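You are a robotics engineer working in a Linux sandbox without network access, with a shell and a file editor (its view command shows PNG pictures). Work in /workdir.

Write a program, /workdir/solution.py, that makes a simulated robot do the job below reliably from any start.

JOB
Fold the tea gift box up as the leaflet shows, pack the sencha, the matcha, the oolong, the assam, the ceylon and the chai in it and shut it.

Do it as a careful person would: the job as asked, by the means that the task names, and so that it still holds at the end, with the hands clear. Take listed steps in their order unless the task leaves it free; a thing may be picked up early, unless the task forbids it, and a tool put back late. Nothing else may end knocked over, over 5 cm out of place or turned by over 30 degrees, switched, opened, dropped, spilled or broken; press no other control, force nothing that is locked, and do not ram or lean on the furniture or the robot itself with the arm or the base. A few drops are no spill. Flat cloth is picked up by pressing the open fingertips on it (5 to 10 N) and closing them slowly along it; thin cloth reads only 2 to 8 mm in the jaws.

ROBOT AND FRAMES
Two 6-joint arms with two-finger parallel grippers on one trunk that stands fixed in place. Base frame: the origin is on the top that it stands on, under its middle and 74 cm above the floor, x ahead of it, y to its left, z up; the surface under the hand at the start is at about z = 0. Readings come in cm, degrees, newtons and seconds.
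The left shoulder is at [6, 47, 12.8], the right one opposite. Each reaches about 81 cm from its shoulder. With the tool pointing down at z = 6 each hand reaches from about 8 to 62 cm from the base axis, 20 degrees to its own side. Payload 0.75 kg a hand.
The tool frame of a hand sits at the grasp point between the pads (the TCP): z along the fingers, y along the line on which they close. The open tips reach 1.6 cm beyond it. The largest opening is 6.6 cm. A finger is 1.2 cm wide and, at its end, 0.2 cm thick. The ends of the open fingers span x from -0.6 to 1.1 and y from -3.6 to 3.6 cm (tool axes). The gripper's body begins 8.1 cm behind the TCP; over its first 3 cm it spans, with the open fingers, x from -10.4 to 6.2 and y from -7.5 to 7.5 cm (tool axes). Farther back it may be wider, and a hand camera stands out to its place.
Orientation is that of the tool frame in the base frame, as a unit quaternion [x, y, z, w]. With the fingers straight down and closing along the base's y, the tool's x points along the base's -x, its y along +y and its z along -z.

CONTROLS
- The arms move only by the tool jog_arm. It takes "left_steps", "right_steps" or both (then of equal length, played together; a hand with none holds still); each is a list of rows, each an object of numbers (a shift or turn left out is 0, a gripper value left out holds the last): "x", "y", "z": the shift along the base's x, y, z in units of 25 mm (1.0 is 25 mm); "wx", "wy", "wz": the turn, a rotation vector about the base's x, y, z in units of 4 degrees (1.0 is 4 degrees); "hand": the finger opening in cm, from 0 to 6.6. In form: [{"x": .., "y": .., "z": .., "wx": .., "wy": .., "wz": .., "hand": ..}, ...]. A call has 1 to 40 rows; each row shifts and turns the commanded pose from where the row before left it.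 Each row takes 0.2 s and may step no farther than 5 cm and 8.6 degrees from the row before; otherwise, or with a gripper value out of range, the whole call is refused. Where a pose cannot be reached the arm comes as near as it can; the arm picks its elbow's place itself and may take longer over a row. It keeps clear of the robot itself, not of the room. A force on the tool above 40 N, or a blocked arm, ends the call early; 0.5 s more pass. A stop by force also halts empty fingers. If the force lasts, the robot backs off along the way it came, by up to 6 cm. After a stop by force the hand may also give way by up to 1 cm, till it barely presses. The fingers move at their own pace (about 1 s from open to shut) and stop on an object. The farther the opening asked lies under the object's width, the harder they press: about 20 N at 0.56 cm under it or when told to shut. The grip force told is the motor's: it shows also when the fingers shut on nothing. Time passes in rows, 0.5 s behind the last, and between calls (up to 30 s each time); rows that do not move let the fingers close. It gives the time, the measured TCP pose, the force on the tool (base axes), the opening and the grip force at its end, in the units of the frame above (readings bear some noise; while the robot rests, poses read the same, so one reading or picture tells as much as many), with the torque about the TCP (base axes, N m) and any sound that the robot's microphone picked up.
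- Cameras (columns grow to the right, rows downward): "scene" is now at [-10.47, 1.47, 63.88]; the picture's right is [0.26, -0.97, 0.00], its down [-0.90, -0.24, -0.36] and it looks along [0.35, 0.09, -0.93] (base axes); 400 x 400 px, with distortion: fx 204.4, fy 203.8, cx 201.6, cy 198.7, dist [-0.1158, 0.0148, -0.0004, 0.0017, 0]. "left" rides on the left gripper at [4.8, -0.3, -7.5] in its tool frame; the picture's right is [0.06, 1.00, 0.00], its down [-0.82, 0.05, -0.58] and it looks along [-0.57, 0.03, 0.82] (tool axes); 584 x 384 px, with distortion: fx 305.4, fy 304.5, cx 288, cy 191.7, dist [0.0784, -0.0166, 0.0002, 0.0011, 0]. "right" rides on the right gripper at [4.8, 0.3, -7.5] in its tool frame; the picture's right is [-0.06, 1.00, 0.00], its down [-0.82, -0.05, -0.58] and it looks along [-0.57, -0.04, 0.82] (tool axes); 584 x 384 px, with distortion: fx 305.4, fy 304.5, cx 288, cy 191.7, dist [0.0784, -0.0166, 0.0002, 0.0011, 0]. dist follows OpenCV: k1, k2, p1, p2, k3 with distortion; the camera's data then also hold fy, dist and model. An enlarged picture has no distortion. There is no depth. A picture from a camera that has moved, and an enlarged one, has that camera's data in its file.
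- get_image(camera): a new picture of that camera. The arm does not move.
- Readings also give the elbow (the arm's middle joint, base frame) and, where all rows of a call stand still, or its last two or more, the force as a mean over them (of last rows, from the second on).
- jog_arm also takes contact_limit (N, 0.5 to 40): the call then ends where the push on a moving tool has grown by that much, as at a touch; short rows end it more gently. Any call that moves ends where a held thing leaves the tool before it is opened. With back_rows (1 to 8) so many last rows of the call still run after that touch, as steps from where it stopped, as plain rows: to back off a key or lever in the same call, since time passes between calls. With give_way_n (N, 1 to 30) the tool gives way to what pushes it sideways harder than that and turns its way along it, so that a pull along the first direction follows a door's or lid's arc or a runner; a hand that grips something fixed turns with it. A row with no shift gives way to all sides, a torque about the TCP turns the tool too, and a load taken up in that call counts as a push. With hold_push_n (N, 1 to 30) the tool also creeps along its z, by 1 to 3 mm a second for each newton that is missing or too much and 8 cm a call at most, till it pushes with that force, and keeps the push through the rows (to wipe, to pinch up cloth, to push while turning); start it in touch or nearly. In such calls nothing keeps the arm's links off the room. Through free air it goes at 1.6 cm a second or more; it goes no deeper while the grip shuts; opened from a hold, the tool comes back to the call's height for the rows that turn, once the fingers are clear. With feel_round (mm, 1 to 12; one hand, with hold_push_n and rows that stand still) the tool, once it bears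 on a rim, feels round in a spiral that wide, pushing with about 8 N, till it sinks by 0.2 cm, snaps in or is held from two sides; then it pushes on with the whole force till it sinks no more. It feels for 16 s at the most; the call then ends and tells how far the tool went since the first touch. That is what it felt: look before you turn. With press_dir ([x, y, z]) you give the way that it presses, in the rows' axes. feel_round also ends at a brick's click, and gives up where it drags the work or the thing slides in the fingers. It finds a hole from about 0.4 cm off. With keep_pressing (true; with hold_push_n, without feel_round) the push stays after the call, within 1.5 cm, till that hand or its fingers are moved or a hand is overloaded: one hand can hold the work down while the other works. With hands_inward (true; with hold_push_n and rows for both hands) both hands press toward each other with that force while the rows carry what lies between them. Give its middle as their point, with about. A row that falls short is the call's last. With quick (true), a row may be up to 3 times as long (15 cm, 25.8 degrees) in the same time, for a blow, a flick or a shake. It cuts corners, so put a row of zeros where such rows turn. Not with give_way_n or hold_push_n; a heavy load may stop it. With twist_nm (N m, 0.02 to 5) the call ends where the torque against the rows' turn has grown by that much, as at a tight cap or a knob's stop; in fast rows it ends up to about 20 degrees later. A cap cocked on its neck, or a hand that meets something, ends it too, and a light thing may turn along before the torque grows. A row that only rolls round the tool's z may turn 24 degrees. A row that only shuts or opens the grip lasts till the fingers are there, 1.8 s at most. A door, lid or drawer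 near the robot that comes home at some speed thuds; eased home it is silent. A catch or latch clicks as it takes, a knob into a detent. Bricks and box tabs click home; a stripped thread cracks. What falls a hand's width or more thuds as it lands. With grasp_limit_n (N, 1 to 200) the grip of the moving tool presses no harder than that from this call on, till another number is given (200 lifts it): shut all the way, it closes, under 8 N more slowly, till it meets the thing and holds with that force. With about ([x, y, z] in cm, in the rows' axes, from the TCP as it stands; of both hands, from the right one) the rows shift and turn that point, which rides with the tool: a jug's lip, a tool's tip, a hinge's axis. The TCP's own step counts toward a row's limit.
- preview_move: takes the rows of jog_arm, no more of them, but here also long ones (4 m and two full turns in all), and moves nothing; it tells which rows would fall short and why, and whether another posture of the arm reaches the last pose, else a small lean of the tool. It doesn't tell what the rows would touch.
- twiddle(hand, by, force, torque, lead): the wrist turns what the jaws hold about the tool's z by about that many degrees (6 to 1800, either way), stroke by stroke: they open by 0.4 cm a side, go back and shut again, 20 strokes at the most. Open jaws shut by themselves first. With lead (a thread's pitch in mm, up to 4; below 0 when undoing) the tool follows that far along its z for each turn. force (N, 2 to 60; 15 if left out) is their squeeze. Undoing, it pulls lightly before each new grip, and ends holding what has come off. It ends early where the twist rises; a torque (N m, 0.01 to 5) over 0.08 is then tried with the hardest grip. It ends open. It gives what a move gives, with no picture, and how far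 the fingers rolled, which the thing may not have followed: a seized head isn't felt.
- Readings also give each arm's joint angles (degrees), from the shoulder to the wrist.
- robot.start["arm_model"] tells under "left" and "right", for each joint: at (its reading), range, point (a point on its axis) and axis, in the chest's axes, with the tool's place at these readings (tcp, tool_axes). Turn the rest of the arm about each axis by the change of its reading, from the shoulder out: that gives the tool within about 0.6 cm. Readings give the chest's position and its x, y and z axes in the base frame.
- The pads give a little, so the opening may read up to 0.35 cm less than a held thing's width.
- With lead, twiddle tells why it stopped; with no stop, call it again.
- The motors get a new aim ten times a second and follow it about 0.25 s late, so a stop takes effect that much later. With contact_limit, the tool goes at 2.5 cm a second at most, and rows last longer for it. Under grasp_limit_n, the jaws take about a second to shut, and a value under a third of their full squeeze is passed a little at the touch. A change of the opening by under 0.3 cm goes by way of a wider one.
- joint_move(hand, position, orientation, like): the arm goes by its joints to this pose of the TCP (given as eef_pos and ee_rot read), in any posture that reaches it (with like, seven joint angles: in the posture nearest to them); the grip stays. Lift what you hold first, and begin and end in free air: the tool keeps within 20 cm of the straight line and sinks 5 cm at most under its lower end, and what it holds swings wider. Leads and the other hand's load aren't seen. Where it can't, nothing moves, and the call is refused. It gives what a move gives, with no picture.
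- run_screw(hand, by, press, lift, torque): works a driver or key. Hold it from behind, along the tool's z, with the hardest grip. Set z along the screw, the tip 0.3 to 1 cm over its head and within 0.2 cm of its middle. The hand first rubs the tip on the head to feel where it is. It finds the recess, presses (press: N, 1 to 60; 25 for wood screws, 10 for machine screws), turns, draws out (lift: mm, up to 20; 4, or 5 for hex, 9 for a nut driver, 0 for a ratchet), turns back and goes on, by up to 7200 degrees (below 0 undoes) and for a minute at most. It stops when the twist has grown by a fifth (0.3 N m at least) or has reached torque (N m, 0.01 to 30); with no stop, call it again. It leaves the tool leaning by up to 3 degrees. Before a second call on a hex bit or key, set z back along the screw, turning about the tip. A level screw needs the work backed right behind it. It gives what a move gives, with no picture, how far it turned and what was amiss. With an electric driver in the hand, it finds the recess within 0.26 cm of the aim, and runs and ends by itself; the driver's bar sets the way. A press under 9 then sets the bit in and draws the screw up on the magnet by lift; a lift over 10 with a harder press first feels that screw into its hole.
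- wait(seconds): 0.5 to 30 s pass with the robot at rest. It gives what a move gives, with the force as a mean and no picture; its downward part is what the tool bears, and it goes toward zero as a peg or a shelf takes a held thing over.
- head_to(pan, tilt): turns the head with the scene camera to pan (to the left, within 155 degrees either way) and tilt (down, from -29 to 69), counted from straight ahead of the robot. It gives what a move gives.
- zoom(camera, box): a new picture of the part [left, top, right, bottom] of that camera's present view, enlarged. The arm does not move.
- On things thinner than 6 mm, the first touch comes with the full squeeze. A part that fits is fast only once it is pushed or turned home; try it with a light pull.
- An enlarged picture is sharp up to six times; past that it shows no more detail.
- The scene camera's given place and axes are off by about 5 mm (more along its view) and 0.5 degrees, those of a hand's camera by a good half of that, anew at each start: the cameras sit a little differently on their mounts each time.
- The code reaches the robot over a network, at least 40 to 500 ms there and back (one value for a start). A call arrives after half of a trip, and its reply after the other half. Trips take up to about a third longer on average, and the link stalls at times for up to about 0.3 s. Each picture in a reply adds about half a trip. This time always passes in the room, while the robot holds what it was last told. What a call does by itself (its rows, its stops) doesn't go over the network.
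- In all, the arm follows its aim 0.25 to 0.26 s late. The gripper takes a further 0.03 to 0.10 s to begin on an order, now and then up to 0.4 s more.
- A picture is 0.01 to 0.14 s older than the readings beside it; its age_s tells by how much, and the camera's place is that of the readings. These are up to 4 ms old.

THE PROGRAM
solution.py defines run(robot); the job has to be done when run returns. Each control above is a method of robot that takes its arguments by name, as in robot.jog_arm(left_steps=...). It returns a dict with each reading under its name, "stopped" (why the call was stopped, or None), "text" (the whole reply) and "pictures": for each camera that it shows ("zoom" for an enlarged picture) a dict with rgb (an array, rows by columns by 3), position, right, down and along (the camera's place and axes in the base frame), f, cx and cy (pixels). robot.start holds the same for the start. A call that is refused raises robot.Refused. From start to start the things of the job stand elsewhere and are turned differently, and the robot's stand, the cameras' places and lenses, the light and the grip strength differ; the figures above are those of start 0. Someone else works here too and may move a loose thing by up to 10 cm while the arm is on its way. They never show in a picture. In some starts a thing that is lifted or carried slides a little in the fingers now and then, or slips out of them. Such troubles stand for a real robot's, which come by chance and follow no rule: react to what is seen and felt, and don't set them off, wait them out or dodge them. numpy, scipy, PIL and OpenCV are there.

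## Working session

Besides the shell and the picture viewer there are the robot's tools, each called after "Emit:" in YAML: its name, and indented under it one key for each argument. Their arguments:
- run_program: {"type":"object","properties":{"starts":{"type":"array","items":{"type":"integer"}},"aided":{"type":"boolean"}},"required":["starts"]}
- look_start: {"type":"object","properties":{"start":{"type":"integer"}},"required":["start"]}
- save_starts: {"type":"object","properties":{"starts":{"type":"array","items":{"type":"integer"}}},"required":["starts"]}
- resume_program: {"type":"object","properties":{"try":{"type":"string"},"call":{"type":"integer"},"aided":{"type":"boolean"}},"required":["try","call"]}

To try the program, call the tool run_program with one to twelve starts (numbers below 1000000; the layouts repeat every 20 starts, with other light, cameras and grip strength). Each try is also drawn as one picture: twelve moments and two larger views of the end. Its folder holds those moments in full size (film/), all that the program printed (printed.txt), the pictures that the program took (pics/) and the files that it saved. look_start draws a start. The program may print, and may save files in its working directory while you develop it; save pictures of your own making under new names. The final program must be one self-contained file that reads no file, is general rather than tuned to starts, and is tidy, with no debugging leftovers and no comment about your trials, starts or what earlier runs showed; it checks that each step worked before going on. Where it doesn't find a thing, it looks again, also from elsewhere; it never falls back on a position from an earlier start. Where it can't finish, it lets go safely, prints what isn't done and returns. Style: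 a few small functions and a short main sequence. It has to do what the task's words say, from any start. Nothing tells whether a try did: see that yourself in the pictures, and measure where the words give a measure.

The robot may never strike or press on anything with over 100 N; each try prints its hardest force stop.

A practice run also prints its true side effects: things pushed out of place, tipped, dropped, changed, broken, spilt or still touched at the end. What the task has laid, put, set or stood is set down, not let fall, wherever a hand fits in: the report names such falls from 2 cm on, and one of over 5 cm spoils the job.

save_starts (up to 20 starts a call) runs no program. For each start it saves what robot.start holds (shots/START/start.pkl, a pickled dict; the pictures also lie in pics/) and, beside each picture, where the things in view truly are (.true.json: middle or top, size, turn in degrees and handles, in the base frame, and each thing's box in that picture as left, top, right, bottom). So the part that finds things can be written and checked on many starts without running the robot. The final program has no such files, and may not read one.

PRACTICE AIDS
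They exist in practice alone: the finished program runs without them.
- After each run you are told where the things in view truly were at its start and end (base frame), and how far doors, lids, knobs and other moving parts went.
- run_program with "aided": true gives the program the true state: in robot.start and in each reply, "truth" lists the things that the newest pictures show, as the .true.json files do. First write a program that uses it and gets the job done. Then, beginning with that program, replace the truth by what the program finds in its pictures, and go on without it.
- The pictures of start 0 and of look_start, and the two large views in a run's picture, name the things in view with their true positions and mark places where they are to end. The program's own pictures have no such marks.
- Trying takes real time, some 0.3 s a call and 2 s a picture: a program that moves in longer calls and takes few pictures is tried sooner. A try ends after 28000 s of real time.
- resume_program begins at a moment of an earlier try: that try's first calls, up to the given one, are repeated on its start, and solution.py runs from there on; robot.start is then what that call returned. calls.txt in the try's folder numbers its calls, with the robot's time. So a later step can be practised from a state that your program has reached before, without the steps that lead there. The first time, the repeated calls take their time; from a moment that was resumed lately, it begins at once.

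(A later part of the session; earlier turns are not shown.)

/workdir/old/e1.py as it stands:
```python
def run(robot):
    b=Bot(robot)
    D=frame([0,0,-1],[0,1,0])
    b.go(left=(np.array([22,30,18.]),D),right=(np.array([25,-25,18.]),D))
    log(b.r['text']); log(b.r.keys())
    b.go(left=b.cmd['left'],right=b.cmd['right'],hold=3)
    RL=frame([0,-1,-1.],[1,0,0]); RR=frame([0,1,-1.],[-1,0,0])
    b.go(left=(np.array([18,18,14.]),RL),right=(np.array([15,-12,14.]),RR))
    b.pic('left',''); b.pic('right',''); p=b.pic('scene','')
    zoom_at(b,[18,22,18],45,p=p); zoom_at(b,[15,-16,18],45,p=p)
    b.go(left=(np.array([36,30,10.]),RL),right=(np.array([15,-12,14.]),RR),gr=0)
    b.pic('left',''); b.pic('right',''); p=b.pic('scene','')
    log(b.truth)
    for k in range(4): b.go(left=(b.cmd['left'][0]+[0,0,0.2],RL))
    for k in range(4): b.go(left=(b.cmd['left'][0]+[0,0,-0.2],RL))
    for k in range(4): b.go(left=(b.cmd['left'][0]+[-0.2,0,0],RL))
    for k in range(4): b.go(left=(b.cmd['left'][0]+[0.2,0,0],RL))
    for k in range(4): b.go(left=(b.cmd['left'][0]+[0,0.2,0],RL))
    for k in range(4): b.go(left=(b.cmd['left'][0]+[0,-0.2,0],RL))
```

```bash
cd /workdir; cat base.py arm.py
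```

```text
import re
from collections import namedtuple

import cv2
import numpy as np
from scipy.linalg import block_diag
from scipy.ndimage import gaussian_filter1d, map_coordinates, maximum_filter1d
from scipy.optimize import least_squares
from scipy.spatial.transform import Rotation

SIDE = {"left": 1, "right": -1}
UP = np.array([0.0, 0.0, 1.0])

# ---------------------------------------------------------------- geometry


def unit(v):
    return np.asarray(v, float) / np.linalg.norm(v)


def turn(axis, degrees):
    return cv2.Rodrigues(unit(axis) * np.radians(degrees))[0]


def pose(position, axes=np.eye(3)):
    frame = np.eye(4)
    frame[:3, :3], frame[:3, 3] = axes, position
    return frame


def turn_about(point, axis, degrees):
    axes = turn(axis, degrees)
    return pose(point - axes @ point, axes)


def carry(frame, points):
    return np.asarray(points, float) @ frame[:3, :3].T + frame[:3, 3]


def nudge(six, pivot):
    """A shift (cm) and a turn (rotation vector, degrees) about the pivot."""
    axes = cv2.Rodrigues(np.radians(six[3:]))[0]
    return pose(six[:3] + pivot - axes @ pivot, axes)


def between(start, end):
    """The shift and turn that take one pose to another."""
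    return np.r_[end[:3, 3] - start[:3, 3], Rotation.from_matrix(end[:3, :3] @ start[:3, :3].T).as_rotvec(degrees=True)]


# ---------------------------------------------------------------- the arms

JOINTS = [0, 1, 3, 4, 5, 6]  # the third of the seven readings is no joint
LAG = np.array([0.2, 0.55, 0.55, 0.4, 0.45, 0.25])  # degrees that friction keeps each joint behind its aim
STIFFNESS = np.array([1.2, 4.5, 4.5, 2.0, 3.0, 1.0])  # N m per degree
PLAY = np.diag([0.08, 0.08, 0.08, 0.4, 0.4, 0.3]) ** 2  # how far the hand strays from its calibration
TIP = np.array([0.39, 0.0, 1.56])  # the middle of the shut fingers' end, in the tool frame
OPEN = 6.6

# A stretch of a hand's way: the tool's true pose at its end, its push there (N), cm a row, the jaws' opening.
Leg = namedtuple("Leg", "pose push step width", defaults=(np.zeros(3), 4.0, None))


class Failure(Exception):
    """A step of the job can't be done."""


def finger_edges(width):
    """Points on the fingers' outlines as the hand camera sees them, the edges' directions and the finger's side."""
    lines = [((0.88, 0, 1.55), (-0.1, 0, 1.57)), ((-0.1, 0, 1.57), (-1.6, 0.41, -2.5)),
             ((1.49, 1.51, -1.5), (0.88, 0.2, 1.55))]
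    rows = [(((1 - t) * a + t * b + (0, width / 2, 0)) * (1, s, 1), (b - a) * (1, s, 1), s)
            for s in (1, -1) for a, b in np.array(lines) for t in np.linspace(0.15, 0.85, 10)]
    return map(np.array, zip(*rows))


def camera_mount(view, tool, width):
    """The hand camera's place in the tool frame, found from where the fingers show."""
    mount = np.linalg.inv(tool) @ view.place
    points, along, side = finger_edges(width)
    shift = np.zeros(3)
    for reach in (25, 10, 4):
        at, on, *moved = (view.pixels(points + d, pose(shift) @ mount) for d in (0, 0.01 * along, *(-0.01 * np.eye(3))))
        normal = (on - at) @ [[0, 1], [-1, 0]] * side[:, None]
        normal /= np.linalg.norm(normal, axis=1, keepdims=True)
        steps = np.arange(-reach, reach + 1)
        light = sample(view.light, at[:, None] + steps[None, :, None] * normal[:, None])
        rise = np.maximum(np.diff(light), 0) * (light[:, :-1] < 0.5)
        peak = rise * (np.abs(np.arange(2 * reach) - rise.argmax(1)[:, None]) <= 2)
        off = peak @ (steps[:-1] + 0.5) / (peak.sum(1) + 1e-9)
        slopes = np.stack([((m - at) * normal).sum(1) / 0.01 for m in moved], 1)
        good = peak.sum(1) > 0.1
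        shift += least_squares(lambda d: np.r_[(slopes @ d - off)[good], (shift + d) / 0.3], np.zeros(3), loss="cauchy").x
    return pose(shift) @ mount


class Arm:
    """One arm: where its hand truly is, and which aims take it along a way."""

    def __init__(self, hand, start):
        self.hand, self.side = hand, SIDE[hand]
        model = start["arm_model"][hand]
        self.zero, self.range, self.axes, self.points = (
            np.array(model[k], float)[JOINTS] for k in ("at", "range", "axis", "point"))
        self.points += start["chest position"]
        self.range[2, 0] = 15  # the elbow is never quite stretched
        self.home = pose(np.add(model["tcp"], start["chest position"]),
                         Rotation.from_matrix(np.transpose(model["tool_axes"])).as_matrix())
        self.bias = np.zeros(9)  # of the six joints and of the arm's foot
        self.bias_spread = np.diag([1.2, 1.2, 1.2, 2.5, 2, 2.5, 0.9, 0.9, 0.3]) ** 2
        self.stray = np.zeros(6)
        self.sag = np.array([0, -0.5, -0.45, 0, -0.15, 0])  # degrees that its weight takes each joint off its aim
        self.read(start)
        self.restart()
        self.mount = camera_mount(View(start["pictures"][hand]), self.reading, self.width)

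    def chain(self, joints):
        """The tool's pose at these joint angles, and how each joint shifts and turns it (per degree)."""
        frame, axes, points = np.eye(4), [], []
        for axis, point, angle in zip(self.axes, self.points, joints - self.zero):
            axes.append(frame[:3, :3] @ axis)
            points.append(carry(frame, point))
            frame = frame @ turn_about(point, axis, angle)
        tool = frame @ self.home
        return tool, np.hstack([np.radians(np.cross(axes, tool[:3, 3] - points)), axes]).T

    def solve(self, target, joints):
        """The joint angles near the given ones that put the tool at the target."""
        weight = np.array([1, 1, 1, 0.3, 0.3, 0.3])
        for _ in range(40):
            tool, slopes = self.chain(joints)
            miss, slopes = between(tool, target) * weight, slopes * weight[:, None]
            if np.abs(miss).max() < 0.004:
                break
            step = np.linalg.solve(slopes.T @ slopes + 2e-4 * np.eye(6), slopes.T @ miss)
            joints = np.clip(joints + step / max(1, np.abs(step).max() / 15), *self.range.T)
        return joints

    def true_pose(self, joints):
        tool = pose(self.bias[6:]) @ self.chain(joints + self.bias[:6])[0]
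        return nudge(self.stray, tool[:3, 3]) @ tool

    def joints_for(self, target, joints):
        target = pose(-self.bias[6:]) @ nudge(-self.stray, target[:3, 3]) @ target
        return self.solve(target, joints + self.bias[:6]) - self.bias[:6]

    def read(self, reply):
        self.reading = pose(reply[self.hand + "_eef_pos"], Rotation.from_quat(reply[self.hand + "_ee_rot"]).as_matrix())
        self.joints = self.solve(self.reading, np.array(reply[self.hand + "_joint angles"])[JOINTS])
        self.tool = self.true_pose(self.joints)
        self.width = reply[self.hand + "_width"]
        self.force = np.array(reply[self.hand + "_wrist_force"])

    def row(self, leg):
        """The row that takes the tool to the end of a short leg, in spite of friction."""
        wish = self.joints_for(leg.pose, self.wish)
        lean = np.degrees(self.chain(wish)[1][:3].T @ leg.push) / 100 / STIFFNESS
        self.drag = np.clip(self.drag + (wish + lean - self.wish - self.lean) / 0.12, -1, 1)
        self.wish, self.lean, self.goal, self.push = wish, lean, leg.pose, leg.push
        step = between(self.aim, self.chain(wish + lean + LAG * self.drag + self.sag)[0])
        step /= max(1, np.linalg.norm(step[:3]) / 4.9, np.linalg.norm(step[3:]) / 8.5)
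        self.aim = nudge(step, self.aim[:3, 3]) @ self.aim
        row = dict(zip(("x", "y", "z", "wx", "wy", "wz"), (step / [2.5, 2.5, 2.5, 4, 4, 4]).tolist()))
        return row if leg.width is None else row | {"hand": float(leg.width)}

    def divide(self, way):
        """The way in legs of one row each."""
        legs = [Leg(self.goal, self.push)]
        for leg in way:
            start, push = legs[-1][:2]
            span = between(start, leg.pose)
            count = max(np.linalg.norm(span[:3]) / leg.step, np.linalg.norm(span[3:]) / 7,
                        np.linalg.norm(leg.push - push) / 7, 0.01)
            legs += [leg._replace(pose=nudge(span * t, start[:3, 3]) @ start, push=push + t * (leg.push - push))
                     for t in np.linspace(0, 1, int(np.ceil(count)) + 1)[1:]]
        return legs[1:]

    def restart(self):
        """Goes on from where the arm stands."""
        self.aim, self.goal, self.wish = self.reading, self.tool, self.joints
        self.push, self.lean, self.drag = np.zeros(3), np.zeros(6), np.zeros(6)

    def learn_sag(self):
        """After a move through free air: aims off by what the joints fell short."""
        self.sag = np.clip(self.sag + 0.5 * np.clip(self.wish - self.joints, -0.6, 0.6), -1.5, 1.5)

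    def tip(self, offset=0.0):
        return carry(self.tool, TIP + (0, offset, 0))


def hand_pose(tip, pointing, closing, offset=0.0):
    """The tool's pose with the fingers' end (or a point `offset` beside it) at `tip`."""
    z = unit(pointing)
    y = unit(closing - z * np.dot(closing, z))
    axes = np.column_stack([np.cross(y, z), y, z])
    return pose(tip - axes @ (TIP + (0, offset, 0)), axes)


class Station:
    """The robot with its two arms, and what is known of the box."""

    def __init__(self, robot):
        self.robot = robot
        self.arms = {hand: Arm(hand, robot.start) for hand in SIDE}
        self.overview = View(robot.start["pictures"]["scene"])
        self.scene_shift = np.eye(4)
        self.heard = ""
        self.box = {name: 0.0 for name in NAMES[1:]}

    def take(self, reply):
        self.heard += "click " * ("click" in reply["text"])
        for arm in self.arms.values():
            arm.read(reply)
        return reply

    def frame(self, panel="floor", **angles):
        """Where a panel is, or where it would be with these creases folded so."""
        return panel_frames({**self.box, **angles})[panel]

    def spot(self, hand, x, y, z):
        """A point given in the box's axes, with y counted toward the hand's own side."""
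        return carry(self.frame(), (x, SIDE[hand] * y, z))

    def finger(self, hand, tip, tilt, swing, twist=None, offset=0.0):
        """The hand's pose with its fingers' end at `tip`.

        It leans by `tilt` toward its own side, turned by `swing` toward the lid. The jaws' line is turned
        by `twist` in the same way; `offset` picks a point on it, outward from the middle."""
        s = SIDE[hand]
        lean, jaws = (turn(UP, self.box["yaw"] - s * a)[:, 1] for a in (swing, swing if twist is None else twist))
        pointing = -UP * np.cos(np.radians(tilt)) - s * lean * np.sin(np.radians(tilt))
        return hand_pose(tip, pointing, jaws, s * offset)

    def over(self, hand, target, height=7.0, width=None):
        """A way up, across at that height and down to the target."""
        def raised(at):
            return pose(UP * max(0.0, height + 3.3 * abs(at[2, 1]) - carry(at, TIP)[2])) @ at

        start, end = raised(self.arms[hand].goal), raised(target)
        half_turn = [Leg(self.finger(hand, (carry(start, TIP) + carry(end, TIP)) / 2, 0, 0, 90))]
        return [Leg(start), *half_turn * int(start[:3, 0] @ end[:3, 0] < -0.6), Leg(end, width=width), Leg(target, step=3)]

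    def move(self, ways, free=False, **options):
        """Takes hands along their ways, side by side. With `free` they end in free air.

        Tells whether a touch that the options ask for ended the move."""
        todo, touched = {hand: self.arms[hand].divide(way) for hand, way in ways.items()}, False
        while todo:
            done = min(40, max(map(len, todo.values())))
            reply = self.take(self.robot.jog_arm(**options, **{
                hand + "_steps": [*map(self.arms[hand].row, legs[:done]), *[{"x": 0}] * (done - len(legs))]
                for hand, legs in todo.items()}))
            if reply["stopped"] or "out of reach" in reply["text"]:
                holds = {hand: [Leg(arm.goal, arm.push)] for hand, arm in self.arms.items() if hand not in todo and arm.push.any()}
                for arm in self.arms.values():
                    arm.restart()
                if "left the tool" in reply["text"]:  # a finger only lost its touch with the card
                    done = int(re.search(r"row (\d+)", reply["text"])[1])
                    todo = {hand: legs[min(done, len(legs)) - 1:] for hand, legs in todo.items()} | holds
                elif reply["stopped"] and "contact_limit" in options:
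                    todo, touched, options = holds, True, {}
                else:
                    raise Failure("a move was stopped")
            else:
                todo = {hand: legs[done:] for hand, legs in todo.items() if legs[done:]}
        if free and not touched:
            for hand in ways:
                self.arms[hand].learn_sag()
        return touched

    def settle(self, hand, within=0.12):
        """Corrects a hand that stands in free air till it is at its goal."""
        arm = self.arms[hand]
        for _ in range(2):
            if np.linalg.norm(arm.tool[:3, 3] - arm.goal[:3, 3]) > within:
                self.move({hand: [Leg(arm.goal)]}, free=True)

    def hand_view(self, hand):
        arm = self.arms[hand]
        view = View(self.robot.get_image(camera=hand)["pictures"][hand])
        view.place = arm.tool @ arm.mount
        return view

    def scene_view(self, points):
        """An enlarged picture of the part of the scene that holds these points."""
        pixels = self.overview.pixels(points, self.scene_shift @ self.overview.place)
        middle, half = (pixels.max(0) + pixels.min(0)) / 2, np.ptp(pixels, axis=0).max() / 2 + 6
        box = np.clip(np.r_[middle - half, middle + half], 0, np.tile(self.overview.light.shape[::-1], 2))
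        return View(self.robot.zoom(camera="scene", box=box.astype(int).tolist())["pictures"]["zoom"], self.scene_shift)

    def box_view(self):
        frames = panel_frames(self.box)
        return self.scene_view(np.vstack([carry(frames[n], np.pad(PANELS[n][3], ((0, 0), (0, 1)))) for n in NAMES]))

    def look(self, panels=(), moved=0.4):
        """Finds anew where the box lies and how far these panels are folded."""
        loose = {"x": moved, "y": moved, "yaw": 4 * moved, **{name: 10.0 for name in panels}}
        self.box, _, quality, _ = fit_box(self.box_view(), self.box, loose)
        return quality

    def calibrate(self, hand):
        """Learns from the blank in the hand's picture how the arm truly stands."""
        arm = self.arms[hand]
        arm.stray = np.zeros(6)
        view = self.hand_view(hand)
        view.place = arm.true_pose(arm.joints) @ arm.mount
        tool = arm.true_pose(arm.joints)
        slopes = np.hstack([arm.chain(arm.joints)[1], np.eye(6)[:, :3]])
        spread = slopes @ arm.bias_spread @ slopes.T + PLAY
        _, shift, quality, left = fit_box(view, self.box, {}, spread, tool[:3, 3])
        seen = shift @ tool
        gain = arm.bias_spread @ slopes.T @ np.linalg.inv(spread)
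        arm.bias += gain @ between(tool, seen)
        arm.bias_spread -= gain @ (spread - left) @ gain.T
        arm.stray = between(arm.true_pose(arm.joints), seen)
        arm.tool = seen
        arm.goal = arm.true_pose(arm.wish)
        return quality, between(tool, seen), arm.stray
```

```bash
cd /workdir; cat job.py
```

```text
# ---------------------------------------------------------------- folding

OTHER = {"left": "right", "right": "left"}
FORK = 3.2  # the jaws' opening when one finger goes under the card


def arc(start, end, gap=10):
    return np.linspace(start, end, int(np.ceil(abs(end - start) / gap)) + 1)


def bent(st, panel, angle):
    """Notes where a panel springs back to from this angle."""
    st.box[panel] = 0.62 * (angle - 15)


def get_ready(st):
    """Finds the blank, and learns from it how the cameras and the arms truly stand."""
    st.box.update(find_blank(st.overview))
    st.move({hand: [Leg(st.finger(hand, st.spot(hand, -3, 18, 14), 10, 15))] for hand in SIDE}, free=True)
    loose, spread = {"x": 0.7, "y": 0.7, "yaw": 2.0}, np.diag([0.01, 0.01, 0.8, 0.01, 0.01, 0.01]) ** 2
    st.box, st.scene_shift, _, _ = fit_box(st.box_view(), st.box, loose, spread)
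    st.flat = st.frame()
    for x, y, z, tilt, swing, twist in ((-6, 11, 10, 10, 15, 15), (-4, 11, 6, 15, 40, 75), (-3, 11, 5, 35, 30, 20)):
        st.move({hand: [Leg(st.finger(hand, st.spot(hand, x, y, z), tilt, swing, twist))] for hand in SIDE}, free=True)
        for hand in SIDE:
            st.calibrate(hand)


def aside(st, hand):
    """The way of a hand to its waiting place beside the box."""
    return st.over(hand, st.finger(hand, st.spot(hand, 2, 18, 10), 15, 30))


def hold_down(st, hand, x, y, ways=None, force=20, tilt=25):
    """Pins the card to the table with the shut fingers, while the other hand goes its way."""
    arm = st.arms[hand]
    down = st.finger(hand, st.spot(hand, x, y, CARD), tilt, 35, -12)
    way = st.over(hand, pose(1.2 * UP) @ down, width=0) + [Leg(down, step=0.6), Leg(down, -0.55 * force * UP)]
    st.move({hand: way, **(ways or {})})
    missing = force - arm.force[2]
    if missing > 4:
        st.move({hand: [Leg(down, arm.push - 0.6 * missing * UP)]})


def fork(st, hand, point, tilt=45, swing=32):
    """The pose of a leaning hand with its lower fingertip at the point."""
    return st.finger(hand, point, tilt, swing, offset=np.copysign(FORK / 2, tilt))


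def grip_pose(st, hand, panel, spot, inward, twist=45, **angles):
    """The pose of a hand whose fingers point `inward` over a panel's edge and end at the spot (both in the flat blank).

    Of its two ways round, it is the one nearer to that twist."""
    frame = st.frame(panel, **angles)
    jaws = turn(UP, st.box["yaw"] - SIDE[hand] * twist)[:, 1]
    return hand_pose(carry(frame, (*spot, CARD / 2)), frame[:3, :3] @ (*inward, 0), frame[:3, 2] * np.sign(frame[:3, 2] @ jaws))


def pinch(st, hand, grip, ways=None, opening=3.6):
    way = st.over(hand, pose(-4 * grip[:3, 2]) @ grip, width=opening) + [Leg(grip, step=1.2)]
    st.move({hand: way, **(ways or {})}, free=True)
    st.move({hand: [Leg(grip, width=0)] * 3})


def pinch_side(st, hand, ways=None, x=0):
    pinch(st, hand, grip_pose(st, hand, f"{hand} side", (x, SIDE[hand] * 10.5), (-0.1 * x, -SIDE[hand])), ways)


def bending(st, hand, panel, stages):
    """The way of a hand that holds a panel and takes it through these stages, each a set of creases' angles."""
    held = np.linalg.inv(st.frame(panel)) @ st.arms[hand].goal
    return [Leg(st.frame(panel, **angles) @ held, step=1) for angles in stages]


def let_go(st, hand, at=None):
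    at = st.arms[hand].goal if at is None else at
    return [Leg(at, width=2.6)] * 3 + [Leg(pose(-4.5 * at[:3, 2]) @ at, step=2)]


def swung(st, hand, point, axis, angle):
    """The way of a hand that swings what it holds about a line, given in the box's axes."""
    line = carry(st.frame(), point), st.frame()[:3, :3] @ axis
    return [Leg(turn_about(*line, a) @ st.arms[hand].goal, step=1.5) for a in arc(0, angle, 6)]


def slip_under(st, hand, under, lift, width=FORK):
    """The other hand lifts the card along the way `lift`, and lowers it again once this finger is under it."""
    other = OTHER[hand]
    before = pose(-4 * under[:3, 2] * (1, 1, 0.4)) @ under
    st.move({other: lift, hand: st.over(hand, before, 7, width)})
    st.settle(hand, 0.25)
    st.move({hand: [Leg(under, step=0.8)]})
    st.move({other: lift[::-1]})


def lift_ear(st, hand):
    """Bends a back ear off the table by the friction of a fingertip that pushes on its edge."""
    s, side, ear = SIDE[hand], f"{hand} side", f"{hand} back ear"
    edge, out = np.array([10.5, s * 11.86, 0]), unit([1, s * 1.85, 0])

    def at(point):
        return st.finger(hand, point, 20, 28.4, offset=OPEN / 2)

    floor = st.frame()
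    hold_down(st, OTHER[hand], 3.5, 2.6, {hand: st.over(hand, at(carry(floor, edge + 0.5 * out + UP)), width=OPEN)}, 27)
    st.calibrate(hand)
    st.move({hand: [Leg(at(carry(floor, edge + 0.45 * out + 0.05 * UP)), step=0.3),
                    Leg(at(carry(floor, edge - 0.1 * out)), -floor[:3, :3] @ out * 8, 0.3)]})
    touch = carry(np.linalg.inv(floor), st.arms[hand].tip(s * OPEN / 2))
    log('   touch', touch, (touch - edge) @ out)
    frames = [st.frame(ear, **{side: a, ear: b}) for a, b in ((0, 0), (6, 16), (7, 30), (7, 42))]
    st.move({hand: [Leg(at(carry(f, touch + 0.2 * UP) - 0.2 * UP), -23 * f[:3, :3] @ out, 0.25) for f in frames]})
    st.move({hand: [Leg(pose(floor[:3, :3] @ out * 1.5) @ st.arms[hand].goal, step=0.5),
                    Leg(fork(st, hand, st.spot(hand, 11.8, 13.8, 1.5), swing=45), width=FORK)]}, free=True)
    st.box[ear] = 15
    st.look([ear])


def fold_over(st, hand, panel, spot, most, swing=32, tilts=(45, 25, 20)):
    """The finger at this spot under a panel presses it over that far; it springs back by a good third."""
    way = []
    for angle in arc(max(12, st.box[panel] - 5), most):
        point = carry(st.frame(panel, **{panel: angle}), (spot[0], SIDE[hand] * spot[1], -0.25))
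        way.append(Leg(fork(st, hand, point, np.interp(angle, (45, 100, 160), tilts), swing), step=0.7, width=FORK))
    end = way[-1].pose
    st.move({hand: way + way[-1:] * 8 + [Leg(pose(-end[:3, 2] * (7, 7, 4.8)) @ end, step=1.2)]})
    bent(st, panel, most)


def wedge_side(st, hand):
    """Slides a fingertip under the raised ear to the side's corner, and bends the side up from there."""
    st.calibrate(hand)
    path = ((10.9, 12.9, 0.1), (9.4, 11.6, 0.05), (5.8, 11.5, 0.1))
    st.move({hand: [Leg(fork(st, hand, st.spot(hand, *point), swing=45), step=0.5) for point in path]})
    fold_over(st, hand, f"{hand} side", (5.3, 11.4), 65, swing=45)


def shift_box(st, hand, y, yaw, back=1.4):
    """Slides the box by the side that the hand holds to that y and yaw, with its flap that far back from where it lay."""
    def drawn_back(frame):
        flap = carry(np.linalg.inv(st.flat) @ frame, [(27, 6, 0), (27, -6, 0)])[:, 0].max()
        return pose((27 - back - flap, 0, 0)) @ frame

    held = np.linalg.inv(st.frame()) @ st.arms[hand].goal
    frames = [drawn_back(st.frame(y=st.box["y"] + t * (y - st.box["y"]), yaw=st.box["yaw"] + t * (yaw - st.box["yaw"])))
              for t in (0, 0.5, 1)]
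    st.move({hand: [Leg(frame @ held, step=1.2) for frame in frames]})
    st.box.update(x=frames[-1][0, 3], y=y, yaw=yaw)
    st.look(moved=0.7)


def slide_box(st, hand, **place):
    """Slides the box to that place by what the hand holds of it."""
    st.move({hand: bending(st, hand, "floor", [place])})
    st.box.update(place)


def seesaw(st, hand):
    """Pins a flat side to the table while the other hand swings the floor up, so that it stands up a little after."""
    other = OTHER[hand]
    hold_down(st, hand, 0, 9.8, tilt=37)
    way = swung(st, other, (0, SIDE[hand] * 8.15, CARD / 2), (SIDE[other], 0, 0), 46)
    st.move({other: way + way[-1:] * 6})
    st.move({hand: [Leg(pose(UP * 1.2) @ st.arms[hand].goal), Leg(fork(st, hand, st.spot(hand, 4.5, 15, 3.5)), width=FORK)]})
    st.move({other: way[::-1]})
    bent(st, f"{hand} side", 45)
    st.look([f"{hand} side"], moved=0.7)


def fold_side(st, hand, most=162):
    side = f"{hand} side"
    st.look([side])
    _, y, z = carry(np.linalg.inv(st.frame()) @ st.frame(side), (0, SIDE[hand] * 12.5, 0))
    y, z = abs(y), max(z - 1.1, 0.55)
    st.move({hand: [Leg(fork(st, hand, st.spot(hand, 1, y + 1.8, z + up)), step=1.5) for up in (2, 0)]}, free=True)
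    st.settle(hand, 0.2)
    st.move({hand: [Leg(fork(st, hand, st.spot(hand, 1, y - 0.4, z)), step=0.7)]})
    fold_over(st, hand, side, (1, 11.55), most)
    st.look([side])


def straighten_ear(st, hand):
    ear, side = f"{hand} back ear", f"{hand} side"
    pinch(st, hand, grip_pose(st, hand, ear, (9.2, SIDE[hand] * 10.7), (0, -SIDE[hand]), 0))
    way = bending(st, hand, ear, [{side: a, ear: b} for a, b in ((70, 5), (86, 0), (86, -22), (86, -22), (86, -22), (86, -22), (70, 0))])
    st.move({hand: way + let_go(st, hand, way[-1].pose)})
    st.box[ear] = 0


def fold_ear(st, hand, end, most=150):
    """Pinches an ear from above and twists it in, well past the square."""
    ear, side, ahead = f"{hand} {end} ear", f"{hand} side", 1 if end == "back" else -1
    st.move({OTHER[hand]: aside(st, OTHER[hand])})
    st.move({hand: st.over(hand, st.finger(hand, st.spot(hand, 8 * ahead, 8.3, 7.5), -10 * ahead, 90, 90 - 89 * ahead))}, free=True)
    hold_down(st, OTHER[hand], 14.7 + 0.7 * ahead, 4)
    st.look([side])
    st.box[side] = min(st.box[side] + 8, 88)
    pinch(st, hand, grip_pose(st, hand, ear, (ahead * 9.2, SIDE[hand] * 10.7), (0.17 * ahead, -SIDE[hand]), 90 - 90 * ahead))
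    way = bending(st, hand, ear, [{side: 88, ear: a} for a in (*arc(st.box[ear], most, 14), *[most] * 8, *arc(most, 92, 14))])
    st.move({hand: way + let_go(st, hand, way[-1].pose)})
    bent(st, ear, most)
    st.look([ear, side])


def raise_front(st):
    """Raises the front wall, and creases the rim above it by a twist of the pinched inner wall."""
    pinch_side(st, "right", {"left": aside(st, "left")})
    lift = [Leg(pose(st.frame()[:3, :3] @ (0, z ** 2 / 30, z)) @ st.arms["right"].goal, step=1.2) for z in (0, 1.2, 2.4, 3.6)]
    slip_under(st, "left", fork(st, "left", st.spot("left", -15.2, 2.5, 0.4), -45, 90), lift)
    st.move({"right": let_go(st, "right")})
    hold_down(st, "right", 8.5, 4)
    way = []
    for angle in arc(10, 90):
        point = carry(st.frame("front", front=angle), (np.interp(angle, (60, 90), (-14.8, -13)), 4.2, -0.1))
        way.append(Leg(fork(st, "left", point, np.interp(angle, (45, 90), (-45, -8)), 90), step=0.8))
    st.move({"left": way})
    grips = [grip_pose(st, "left", "inner", (-12.6, 4.2), (1, 0), 90, front=a, rim=b / 10, inner=b)
             for a, b in ((88, 0), (75, 15), (60, 38), (45, 65), (35, 90), (25, 110), (40, 65))]
    st.move({"left": [Leg(pose(st.frame()[:3, 0] * 1.2) @ grips[0], step=0.8), Leg(grips[0], step=0.4, width=0)] + [Leg(grips[0])] * 3})
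    way = [Leg(grip, step=0.6) for grip in grips]
    st.move({"left": way[:-1] + way[-2:-1] * 8 + way[-1:] + let_go(st, "left", grips[-1])})
    st.box.update(front=42, inner=60)
    st.look(["front", "inner"])


def roll_front(st):
    """One finger rolls the inner wall over the ears while the other backs the front wall; the tabs are pressed home."""
    def astride(front, roll, height=None):
        rim = np.interp(roll, (60, 130, 165, 180), (0, 10, 45, 60))
        frame = np.linalg.inv(st.frame()) @ st.frame("inner", front=front, rim=rim, inner=roll - rim)
        inner = carry(frame, (-14.8 - np.interp(roll, (105, 165), (0, 0.5)), 0, -0.1))
        outer = inner - (3.1, 0, 2.5) if height is None else np.array([-6.8, 0, height])
        (x, _, z), (dx, _, dz) = outer, inner - outer
        tip, width = st.spot("left", x, 4.5, z), np.hypot(dx, dz)
        lean = turn_about(tip, st.frame()[:3, 0], np.interp(roll, (80, 165), (0, -20)))
        at = lean @ st.finger("left", tip, -np.degrees(np.arctan2(dz, dx)), 90, offset=-width / 2)
        return Leg(at, -UP * 4 * np.sin(np.radians(roll)), 0.5, width - 0.4 * roll / 180 * (height is not None))

    st.heard = ""
    pinch_side(st, "right", {"left": aside(st, "left")}, 3.5)
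    st.move({"right": bending(st, "right", "right side", [{"right side": 90}])})
    st.box["right side"] = 90
    st.look(["front", "inner"])
    front, inner = st.box["front"], st.box["inner"]
    start = astride(front - 10, inner - 20)
    way = [astride(front, inner), astride(65, 65), astride(85, 70)]
    way += [astride(90, *stage) for stage in ((80, 3.9), (92, 3.8), (105, 3.6), (120, 3.3), (135, 2.8), (150, 2.2), (168, 1.6))]
    st.move({"left": st.over("left", start.pose, 9, start.width) + way})
    st.move({"right": let_go(st, "right")})
    press = st.finger("right", st.spot("right", -6.1, 4.5, 4.7), 35, 38)
    st.move({"right": [Leg(pose(1.2 * UP) @ press, width=0)]}, free=True)
    st.settle("right")
    st.move({"right": [Leg(press, -18 * UP, 0.5)]})
    shut = astride(90, 180, 1.5).pose
    st.move({"left": [Leg(shut, step=0.2, width=0)] + [Leg(shut)] * 5})
    if "click" not in st.heard:
        raise Failure("the tabs didn't click home")
    st.move({"right": [Leg(pose(2 * UP) @ press)] + aside(st, "right")[2:]})
    st.move({"left": let_go(st, "left")})
    st.box.update({name: 90 for name in NAMES if name in ("front", "rim", "inner") or name.endswith(("side", "front ear"))})
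    st.look(["front", "inner"])


def pinch_front(st, hand, ways=None, lean=20):
    inward = -np.tan(np.radians(lean)), -SIDE[hand]
    pinch(st, hand, grip_pose(st, hand, f"{hand} front ear", (-9.6, SIDE[hand] * 10.8), inward, 90), ways)


def pushing_lid(st, hand, x, edge, stages):
    """The way of the shut fingers as they push the lid from behind at its edge; a stage gives its two creases' angles."""
    way = []
    for back, lid in stages:
        frame = st.frame("lid", back=back, lid=lid)
        tilt = np.interp(back + lid, (70, 160), (50, 25))
        at = st.finger(hand, carry(frame, (x, SIDE[hand] * (edge - 1.7), 0)), tilt, 35)
        gap = max(0.2, 1.1 - 2.7 * at[:3, 2] @ frame[:3, 2])
        way.append(Leg(pose(-gap * frame[:3, 2]) @ at, step=1.2))
    return way


def raise_back(st):
    """Tips the box to get under the lid, and raises the back wall by it."""
    pinch_front(st, "left", {"right": aside(st, "right")})
    way = pushing_lid(st, "right", 17, 11.3, [(back, 0) for back in arc(23, 94)])
    slip_under(st, "right", way[0].pose, swung(st, "left", (-6.8, 0, 0), (0, -1, 0), 13), 0)
    st.move({"right": way + way[-1:] * 8 + way[:0:-1] + [Leg(pose(st.frame()[:3, 1] * -5) @ way[1].pose)]})
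    bent(st, "back", 92)
    slide_box(st, "left", x=13, y=12.5, yaw=0)
    st.move({"left": let_go(st, "left") + aside(st, "left")[2:]})
    st.look(["back", "lid"], moved=0.7)


def pinch_flap(st, ways=None):
    pinch(st, "left", grip_pose(st, "left", "flap", (25.3, 2.5), (-1, -0.4), 90), ways)


def fold_flap(st):
    """Twists the flap up while laying the lid down, and presses it over on the lid."""
    hold_down(st, "right", 1, 2.6)
    pinch_flap(st)
    stages = [{"back": t * st.box["back"], "lid": 0, "flap": 100 * (1 - t)} for t in np.linspace(1, 0, 8)]
    st.move({"left": bending(st, "left", "flap", stages)})
    st.box.update(stages[-1])
    fold_over(st, "left", "flap", (26, 2.5), 175, 90, (5, 5, 20))
    st.look(["back", "flap"])


def pinch_wing(st, hand, ways=None, lean=0):
    pinch(st, hand, grip_pose(st, hand, f"{hand} wing", (17, SIDE[hand] * 9.6), (-np.tan(np.radians(lean)), -SIDE[hand])), ways)


def fold_wing(st, hand, held):
    """The other hand lifts the lid by the panel that it holds, and then pins it; the wing is pressed over on the lid."""
    other, wing = OTHER[hand], f"{hand} wing"
    lift = bending(st, other, held, [{"back": back} for back in (3, 8.5)])
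    slip_under(st, hand, fork(st, hand, st.spot(hand, 16.8, 10.3, 0.4)), lift)
    st.move({other: let_go(st, other)})
    st.box["back"] = 0
    hold_down(st, other, 15.5, 3.5)
    fold_over(st, hand, wing, (16.8, 10.35), 168)
    st.look([wing])


def fold_lid(st):
    fold_flap(st)
    pinch_flap(st, {"right": aside(st, "right")})
    fold_wing(st, "right", "flap")
    pinch_wing(st, "right", {"left": aside(st, "left")}, -15)
    fold_wing(st, "left", "right wing")
    pinch_wing(st, "left", {"right": aside(st, "right")}, 22)
    slide_box(st, "left", x=14, y=11, yaw=-15)
    way = bending(st, "left", "left wing", [{"back": back} for back in (*arc(0, 90), *[90] * 8, *arc(90, 48))])
    st.move({"left": way + let_go(st, "left", way[-1].pose)})
    st.box["back"] = 47
    st.move({"left": aside(st, "left")})
    st.look(["back", "lid", "flap", "left wing", "right wing"], moved=0.7)


def shut(st):
    """One hand steadies the box while the other pushes the lid over and presses it home."""
    stages = [(back, 0) for back in arc(st.box["back"] - 10, 90)] + [(90, lid) for lid in arc(10, 90, 8)]
    way = pushing_lid(st, "right", 16.5, 7.7, stages)
    pinch_front(st, "left", {"right": st.over("right", pose(-4 * st.frame()[:3, 1]) @ way[0].pose, width=0)}, 30)
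    st.move({"right": way[:-5]})
    st.move({"left": let_go(st, "left") + aside(st, "left")[2:]})
    st.move({"right": way[-5:] + [way[-1]._replace(push=-10 * UP)] * 6})
    st.move({"right": [Leg(pose(4 * UP) @ way[-1].pose, step=0.5)]})
    st.box.update(back=90, lid=90)
    st.move({"right": aside(st, "right")})
    st.look(["back", "lid"])


def fold_sides(st):
    lift_ear(st, "left")
    wedge_side(st, "left")
    fold_side(st, "left")
    pinch_side(st, "left", {"right": aside(st, "right")})
    shift_box(st, "left", 15.5, -15, 1.7)
    seesaw(st, "right")
    shift_box(st, "left", 15.5, -15)
    st.move({"left": let_go(st, "left")})
    hold_down(st, "left", 2, 2.6)
    fold_side(st, "right")
```

```bash
cd /workdir; cat e1.py e2.py mk.sh dbg.py; cat fake.py
```

```text
def main(st):
    get_ready(st)
    variant = st.robot.start['pictures']['scene']['rgb'].sum() % 2 if 0 else int(st.box['y'] < 11)
    log('variant', variant)
    lift_ear(st, "left"); wedge_side(st, "left")
    if variant:
        fold_side(st, "left", 92); straighten_ear(st, "left")
    fine(2)
    try: fold_side(st, "left")
    except Failure: 
        st.move({"left": aside(st, "left")}); st.look(["left side"])
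    fine(0)
    pinch_side(st, "left", {"right": aside(st, "right")})
    shift_box(st, "left", 15.5, -15, 1.7); seesaw(st, "right"); shift_box(st, "left", 15.5, -15)
    st.move({"left": let_go(st, "left")}); hold_down(st, "left", 2, 2.6)
    fine(4); fold_side(st, "right"); fine(0)
    fold_ear(st,"right","front"); fold_ear(st,"left","front"); raise_front(st); fine(2); roll_front(st)
def main(st):
    if 'FAKE' in globals():
        get_ready(st); st.box.update(x=13.7,y=16.1,yaw=-15,front=44,inner=49); st.box.update({'left side':82,'right side':78,'left back ear':-30,'right back ear':-11})
    try: roll_front(st)
    except Failure:
        st.hand_view('left'); st.hand_view('right'); st.look([]); raise
    fold_ear(st, "right", "back"); fold_ear(st, "left", "back")
    raise_back(st); fold_lid(st); fine(3); shut(st)
#!/bin/bash
# mk.sh [-r RUN CALL] 'python statements for main(st)' : build a dev solution.py (optionally with a resumed state)
cd /workdir
if [ "$1" = "-r" ]; then R=$2; C=$3; shift 3; fi
cat base.py vis.py find.py arm.py job.py dbg.py > solution.py
if [ -f "$1" ]; then cat "$1" >> solution.py; else printf 'def main(st):\n    %s\n' "$1" >> solution.py; fi
if [ -n "$R" ]; then python3 - <<PY >> solution.py
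import pickle,base64,glob
d=pickle.load(open(sorted(glob.glob('/workdir/runs/$R*/snaps.pkl'),key=len)[0],'rb'))
print('STATE=',repr(($C,base64.b64encode(d[$C]).decode())))
PY
fi
python3 -m py_compile solution.py
def draw(view,state,shift=np.eye(4),col=(255,0,0),im=None,k=1):
    if im is None: im=cv2.resize((255*(view.rgb/255.)**.7).astype(np.uint8),None,fx=k,fy=k,interpolation=cv2.INTER_CUBIC)
    place=shift@view.place
    at,n=edge_pixels(view,state,place,*visible_edges(state,place[:3,3]))
    for p in at: cv2.circle(im,tuple(np.rint((p+.5)*k-.5).astype(int)),1 if k>1 else 0,col,-1)
    return im
def true_state(truth,state=None):
    s=dict(state or {n:0. for n in NAMES[1:]})
    M={'front wall':'front','wall top':'rim','inner wall':'inner','back wall':'back','lid flap':'flap','left lid wing':'left wing','right lid wing':'right wing'}
    for t in truth or []:
        if t['name']=='tea gift box': s.update(x=t['centre'][0],y=t['centre'][1],yaw=t['yaw']+90)
        elif 'now' in t: n=t['name'][13:]; s[M.get(n,n)]=t['now']
    return s
import pickle
np.set_printoptions(precision=2,suppress=True,linewidth=200)
def fm(v,n=2): return ','.join(f'{x:.{n}f}' for x in v)
def log(*a):
    with open('log.txt','a') as f: print(*a,file=f)
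SHORT={'left side':'LS','right side':'RS','left front ear':'LFE','right front ear':'RFE','left back ear':'LBE','right back ear':'RBE','left wing':'LW','right wing':'RW'}
def brief(s,old=None): return ' '.join(f'{SHORT.get(k,k)}={v:.1f}' if k in('x','y') else f'{SHORT.get(k,k)}={v:.0f}' for k,v in s.items() if abs(v-(old or {}).get(k,0))>(.12 if k in('x','y') else 1.4 if k!='yaw' else .6))
class Spy:
    """wraps robot: counts calls, keeps truth"""
    def __init__(s,robot): s.robot=robot; s.start=robot.start; s.n=0; s.Refused=robot.Refused; s.true=true_state(robot.start.get('truth')); s.last=robot.start; s.seen={}; s.told={}; s.views=[]; s.things={}
    def __getattr__(s,name):
        def call(**kw):
            s.n+=1; r=getattr(s.robot,name)(**kw); s.last={**s.last,**r}
            s.true=true_state(r.get('truth'),s.true); s.seen={k:v for k,v in true_state(r.get('truth'),{'_':0}).items() if k!='_'}
            s.things.update({t['name']:t for t in r.get('truth') or []})
            extra=[l for l in r['text'].split('\n') if l and not l.startswith(('time_s','left','right','chest','head','stopped','stops so','taken')) and 'times; it has' not in l]
            if 'short' in r['text'] or 'near' in r['text']: log('  TEXT',[l for l in r['text'].split('\n') if 'short' in l or 'near' in l],[k for k in r if not k.startswith(('left','right','chest'))])
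            if 'click' in r['text'] or 'thud' in r['text']: log('  SOUND',[l for l in r['text'].split('\n') if 'click' in l or 'thud' in l],{k:v for k,v in r.items() if 'sound' in k or 'hear' in k})
            if r.get('stopped'): log('  STOP',r['stopped'][:150])
            if extra and name not in('zoom',): log('  ',str(extra)[:200])
            return r
        return call
    def news(s):
        t=brief(s.seen,s.told); 
        for k in s.seen:
            if brief({k:s.seen[k]},s.told): s.told[k]=s.seen[k]
        return t
def trace(st,label='',hands=('left','right')):
    F=np.linalg.inv(st.frame()) if 'x' in st.box else np.eye(4); out=[]
    for h in hands:
        a=st.arms[h]; out.append(f"{h[0]} {fm(carry(F,a.tip()),1)} e {fm(F[:3,:3]@(a.tip()-carry(a.goal,TIP)),1)} F {fm(F[:3,:3]@a.force,0)}"+(f" w{a.width:.1f}" if .05<a.width<6.5 else ''))
    log(f"#{st.robot.n} {st.robot.last.get('time_s',0):.0f}s {label}",' | '.join(out),'|',st.robot.news())
SNAPS={}
def snap(st):
    SNAPS[st.robot.n]=pickle.dumps(({k:v for k,v in st.__dict__.items() if k not in('robot','arms','overview') and not callable(v)},{h:a.__dict__ for h,a in st.arms.items()},st.robot.true,{k:v for k,v in st.overview.__dict__.items() if k in('place','lens','dist')}))
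TRUST=True
FINE=0
PEEK=None
def fine(n,p=None):
    global FINE,PEEK; FINE=n; PEEK=p
def peek(st,p):
    if isinstance(p,str): return st.hand_view(p)
    st.scene_view(carry(st.frame(),np.array(p[:3])+p[3]*np.array([[1,1,0],[-1,-1,0],[1,-1,0],[-1,1,0]])))
def begin(robot):
    robot=Spy(robot)
    if STATE is None:
        st=Station(robot)
    else:
        import base64
        d,arms,true,ov=pickle.loads(base64.b64decode(STATE[1])); robot.n=STATE[0]; robot.true=true
        st=Station.__new__(Station); st.heard=''; st.__dict__.update(d); st.robot=robot; st.arms={}
        st.overview=View.__new__(View); st.overview.__dict__.update(ov,light=np.zeros((400,400)))
        for h,a in arms.items(): st.arms[h]=Arm.__new__(Arm); st.arms[h].__dict__.update(a)
    mv,cal,look,sv,hv=st.move,st.calibrate,st.look,st.scene_view,st.hand_view
    def move(ways,*a,**k):
        if FINE and len(ways)==1 and len(list(ways.values())[0])>1 and 'FAKE' not in globals():
            (h,way),=ways.items(); groups=[]
            for leg in way:
                if groups and leg is groups[-1][-1]: groups[-1].append(leg)
                else: groups.append([leg])
            groups=[sum(groups[i:i+FINE],[]) for i in range(0,len(groups),FINE)]
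            for g in groups:
                try: r=mv({h:g},*a,**(k if g is groups[-1] else {x:v for x,v in k.items() if x!='free'}))
                finally:
                    if PEEK: peek(st,PEEK)
                    trace(st,'.',[h]); snap(st)
                if r: break
            return r
        try: return mv(ways,*a,**k)
        finally: trace(st,'',list(ways)); snap(st)
    def calibrate(h):
        r=cal(h); log(f'#{robot.n} cal {h}',r[0],'shift',fm(r[1],1),'stray',fm(r[2],1)); snap(st); return r
    def truth():
        t=dict(robot.true)
        if hasattr(st,'offset'):
            for k,d in st.offset.items(): t[k]+=d
        return t
    def keep(v,kind):
        if robot.true.get('x') and not hasattr(st,'offset') and not np.allclose(st.scene_shift,np.eye(4)): st.offset={k:st.box[k]-robot.true[k] for k in('x','y','yaw')}
        robot.views.append(dict(n=robot.n,kind=kind,rgb=v.rgb,place=v.place,lens=v.lens,dist=v.dist,box=dict(st.box),true=truth(),seen=list(robot.seen),things=dict(robot.things),tools={h:(a.tool,a.width) for h,a in st.arms.items()})); return v
    def look2(*a,**k):
        r=look(*a,**k); t=truth()
        if 'x' in t:
            log(f'#{robot.n} look',r,robot.news(),'| off',brief({k:st.box[k]-t[k] for k in robot.seen}),'| unseen',brief({k:st.box[k] for k in (a[0] if a else ()) if k not in robot.seen}))
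            if TRUST: st.box.update({k:t[k] for k in robot.seen})
        else: log(f'#{robot.n} look',r,brief(st.box))
        snap(st); return r
    st.move,st.calibrate,st.look=move,calibrate,look2
    st.scene_view=lambda p:keep(sv(p),'scene'); st.hand_view=lambda h:keep(hv(h),h)
    return st
def run(robot):
    st=begin(robot)
    try: main(st)
    except Failure as e: log('FAILURE',e)
    finally: pickle.dump(SNAPS,open('snaps.pkl','wb')); pickle.dump(st.robot.views,open('views.pkl','wb'))
STATE=None
"""kinematic stand-in for the robot with clearance checks: fake.py START... (uses solution.py)"""
import pickle,numpy as np,sys,os,json,inspect
from scipy.spatial.transform import Rotation
from scipy.spatial import cKDTree
class Refused(Exception): pass
def blk(x,y,z,n=(3,3,3)): return np.stack(np.meshgrid(*[np.linspace(*r,k) for r,k in zip((x,y,z),n)]),-1).reshape(-1,3)
def cloud(w):
    P=[]
    for s in (1,-1):
        for t in np.linspace(0,1,8):
            z=1.56-7.2*t; P.append(blk((-.1-2.3*t,.88+1.2*t),(w/2+.7*t,w/2+.2+3.05*t),(z,z),(2,2,1))*[1,s,1])
        P.append(blk((-1.5,2),(w/2+.7,w/2+4.2),(-6.5,-8.1),(2,2,2))*[1,s,1])
    P+=[blk((-2.5,3.2),(-5.2,5.2),(-8.1,-11),(3,6,2)),blk((-10.4,-3),(-2.2,2.2),(-8.1,-12.5),(4,3,3)),blk((3,6.2),(-2,2),(-7.5,-10),(2,3,2)),blk((-2.8,2.8),(-2.8,2.8),(-12,-21),(2,2,5))]
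    return np.vstack(P)
class Fake:
    Refused=Refused
    def __init__(s,S,n=1):
        s.S=S; s.start=pickle.load(open(f'/workdir/shots/{n}/start.pkl','rb')); T=json.load(open(f'/workdir/shots/{n}/pics/000_scene.true.json'))['things']
        s.box=S.true_state(T); s.tins={t['name']:np.array(t['centre']) for t in T if t['name'] in('sencha','matcha','oolong','assam','ceylon','chai')}
        s.F0=np.linalg.inv(S.panel_frames(s.box)['floor'])
        s.r=dict(s.start); s.r['text']='click'; s.arms={h:S.Arm(h,s.start) for h in S.SIDE}; s.t=0; s.trail=[]; s.warn={}; s.all={}
    def note(s,k,v,lim):
        if v<lim: s.warn[k]=min(v,s.warn.get(k,1e9))
    def set(s,h,T):
        a=s.arms[h]; q=a.solve(T,a.joints); A=a.chain(q)[0]; e=s.S.between(A,T)
        s.note(h+' UNREACHED',-np.abs(e).max(),-.1); s.note(h+' jump',-np.abs(q-a.joints).max(),-22)
        s.note(h+' q5',q[4],18); s.note(h+' limit',np.minimum(q-a.range[:,0],a.range[:,1]-q).min(),8)
        a.aim=T; a.joints=q; s.r[h+'_eef_pos']=list(A[:3,3]); s.r[h+'_ee_rot']=list(Rotation.from_matrix(A[:3,:3]).as_quat()); s.r[h+'_joint angles']=list(np.insert(q,2,0))
    def check(s,goals):
        C={}
        for h in s.arms:
            T=goals[h]; w=s.r[h+'_width']; L=cloud(w); C[h]=P=s.S.carry(T,L)
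            s.note(h+' table',P[(L[:,2]<-1)&(P[:,0]>-3),2].min(initial=9),.6)
            for k,c in s.tins.items():
                if s.t>60 and c[1]>0: c=np.array([c[0],max(c[1],29.5-.25*c[0])])
                s.note(h+' '+k,np.maximum(np.linalg.norm(P[:,:2]-c[:2],axis=1)-1.9,P[:,2]-1.9).min(),.2)
            B=s.S.carry(s.F0,P); m=(np.abs(B[:,1])<21)&(B[:,2]<27); s.note(h+' leaflet',((26.5-B[m,0])*.81+B[m,2]*.59).min(initial=9),1.5)
            t=np.clip(P[:,2]/60,0,1); s.note(h+' pole',(np.hypot(P[:,0]+14*t,P[:,1])-np.where(P[:,2]<3,4.5,2.5)).min(),3.5)
        s.note('hands',cKDTree(C['left']).query(C['right'])[0].min(),2.)
    def reply(s):
        s.r['time_s']=round(s.t,1)
        if s.warn:
            fr=[f for f in inspect.stack() if f.filename.endswith('solution.py') and f.function not in('move','call','<lambda>','settle')]
            key='<'.join(f'{f.function}:{f.lineno}' for f in fr[:2] if f.function not in('main','run'))
            print(' ',key,' '.join(f'{k} {v:.1f};' for k,v in s.warn.items())); s.warn={}
        return dict(s.r)
    def jog_arm(s,left_steps=None,right_steps=None,**k):
        n=len(left_steps or right_steps); assert n<=40
        for i in range(n):
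            for h,rows in (('left',left_steps),('right',right_steps)):
                if not rows: continue
                row=rows[i]; assert len(rows)==n
                v=np.array([row.get(k,0) for k in ('x','y','z','wx','wy','wz')])*[2.5,2.5,2.5,4,4,4]
                assert np.linalg.norm(v[:3])<=5 and np.linalg.norm(v[3:])<=8.6
                a=s.arms[h]; s.set(h,s.S.nudge(v,a.aim[:3,3])@a.aim)
                if 'hand' in row: s.r[h+'_width']=row['hand']
            s.check({h:a.aim for h,a in s.arms.items()})
        s.t+=.2*n+.8
        return s.reply()
    def joint_move(s,hand,position,orientation,**k):
        s.arms[hand].joints=s.arms[hand].solve(s.S.pose(position,Rotation.from_quat(orientation).as_matrix()),s.arms[hand].joints)
        s.set(hand,s.S.pose(position,Rotation.from_quat(orientation).as_matrix())); s.t+=2; return s.reply()
    def zoom(s,**k): s.t+=1.2; return s.reply()|{'pictures':{'zoom':s.start['pictures']['scene']}}
    def get_image(s,**k): s.t+=1.2; return s.reply()
    def __getattr__(s,n): return lambda **k: s.reply()
if __name__=='__main__':
    sys.path.insert(0,'/workdir'); import solution as S
    os.makedirs('/tmp/f',exist_ok=True); os.chdir('/tmp/f')
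    S.fit_box=lambda view,state,loose,spread=None,pivot=None:(state,np.eye(4),(200,200),np.eye(6+len(loose))*1e-3)
    S.STIFFNESS=S.STIFFNESS*1e4; S.LAG=S.LAG*0; init=S.Arm.__init__
    def init2(a,*x): init(a,*x); a.sag=a.sag*0
    S.Arm.__init__=init2; S.STATE=None; S.FAKE=True
    for n in sys.argv[1:] or [1]:
        open('log.txt','w'); print('start',n); f=Fake(S,int(n)); S.find_blank=lambda v:{k:f.box[k] for k in('x','y','yaw')}; S.fake=f; S.run(f); print('time %.0f'%f.t, [l for l in open('log.txt') if 'FAIL' in l])
```

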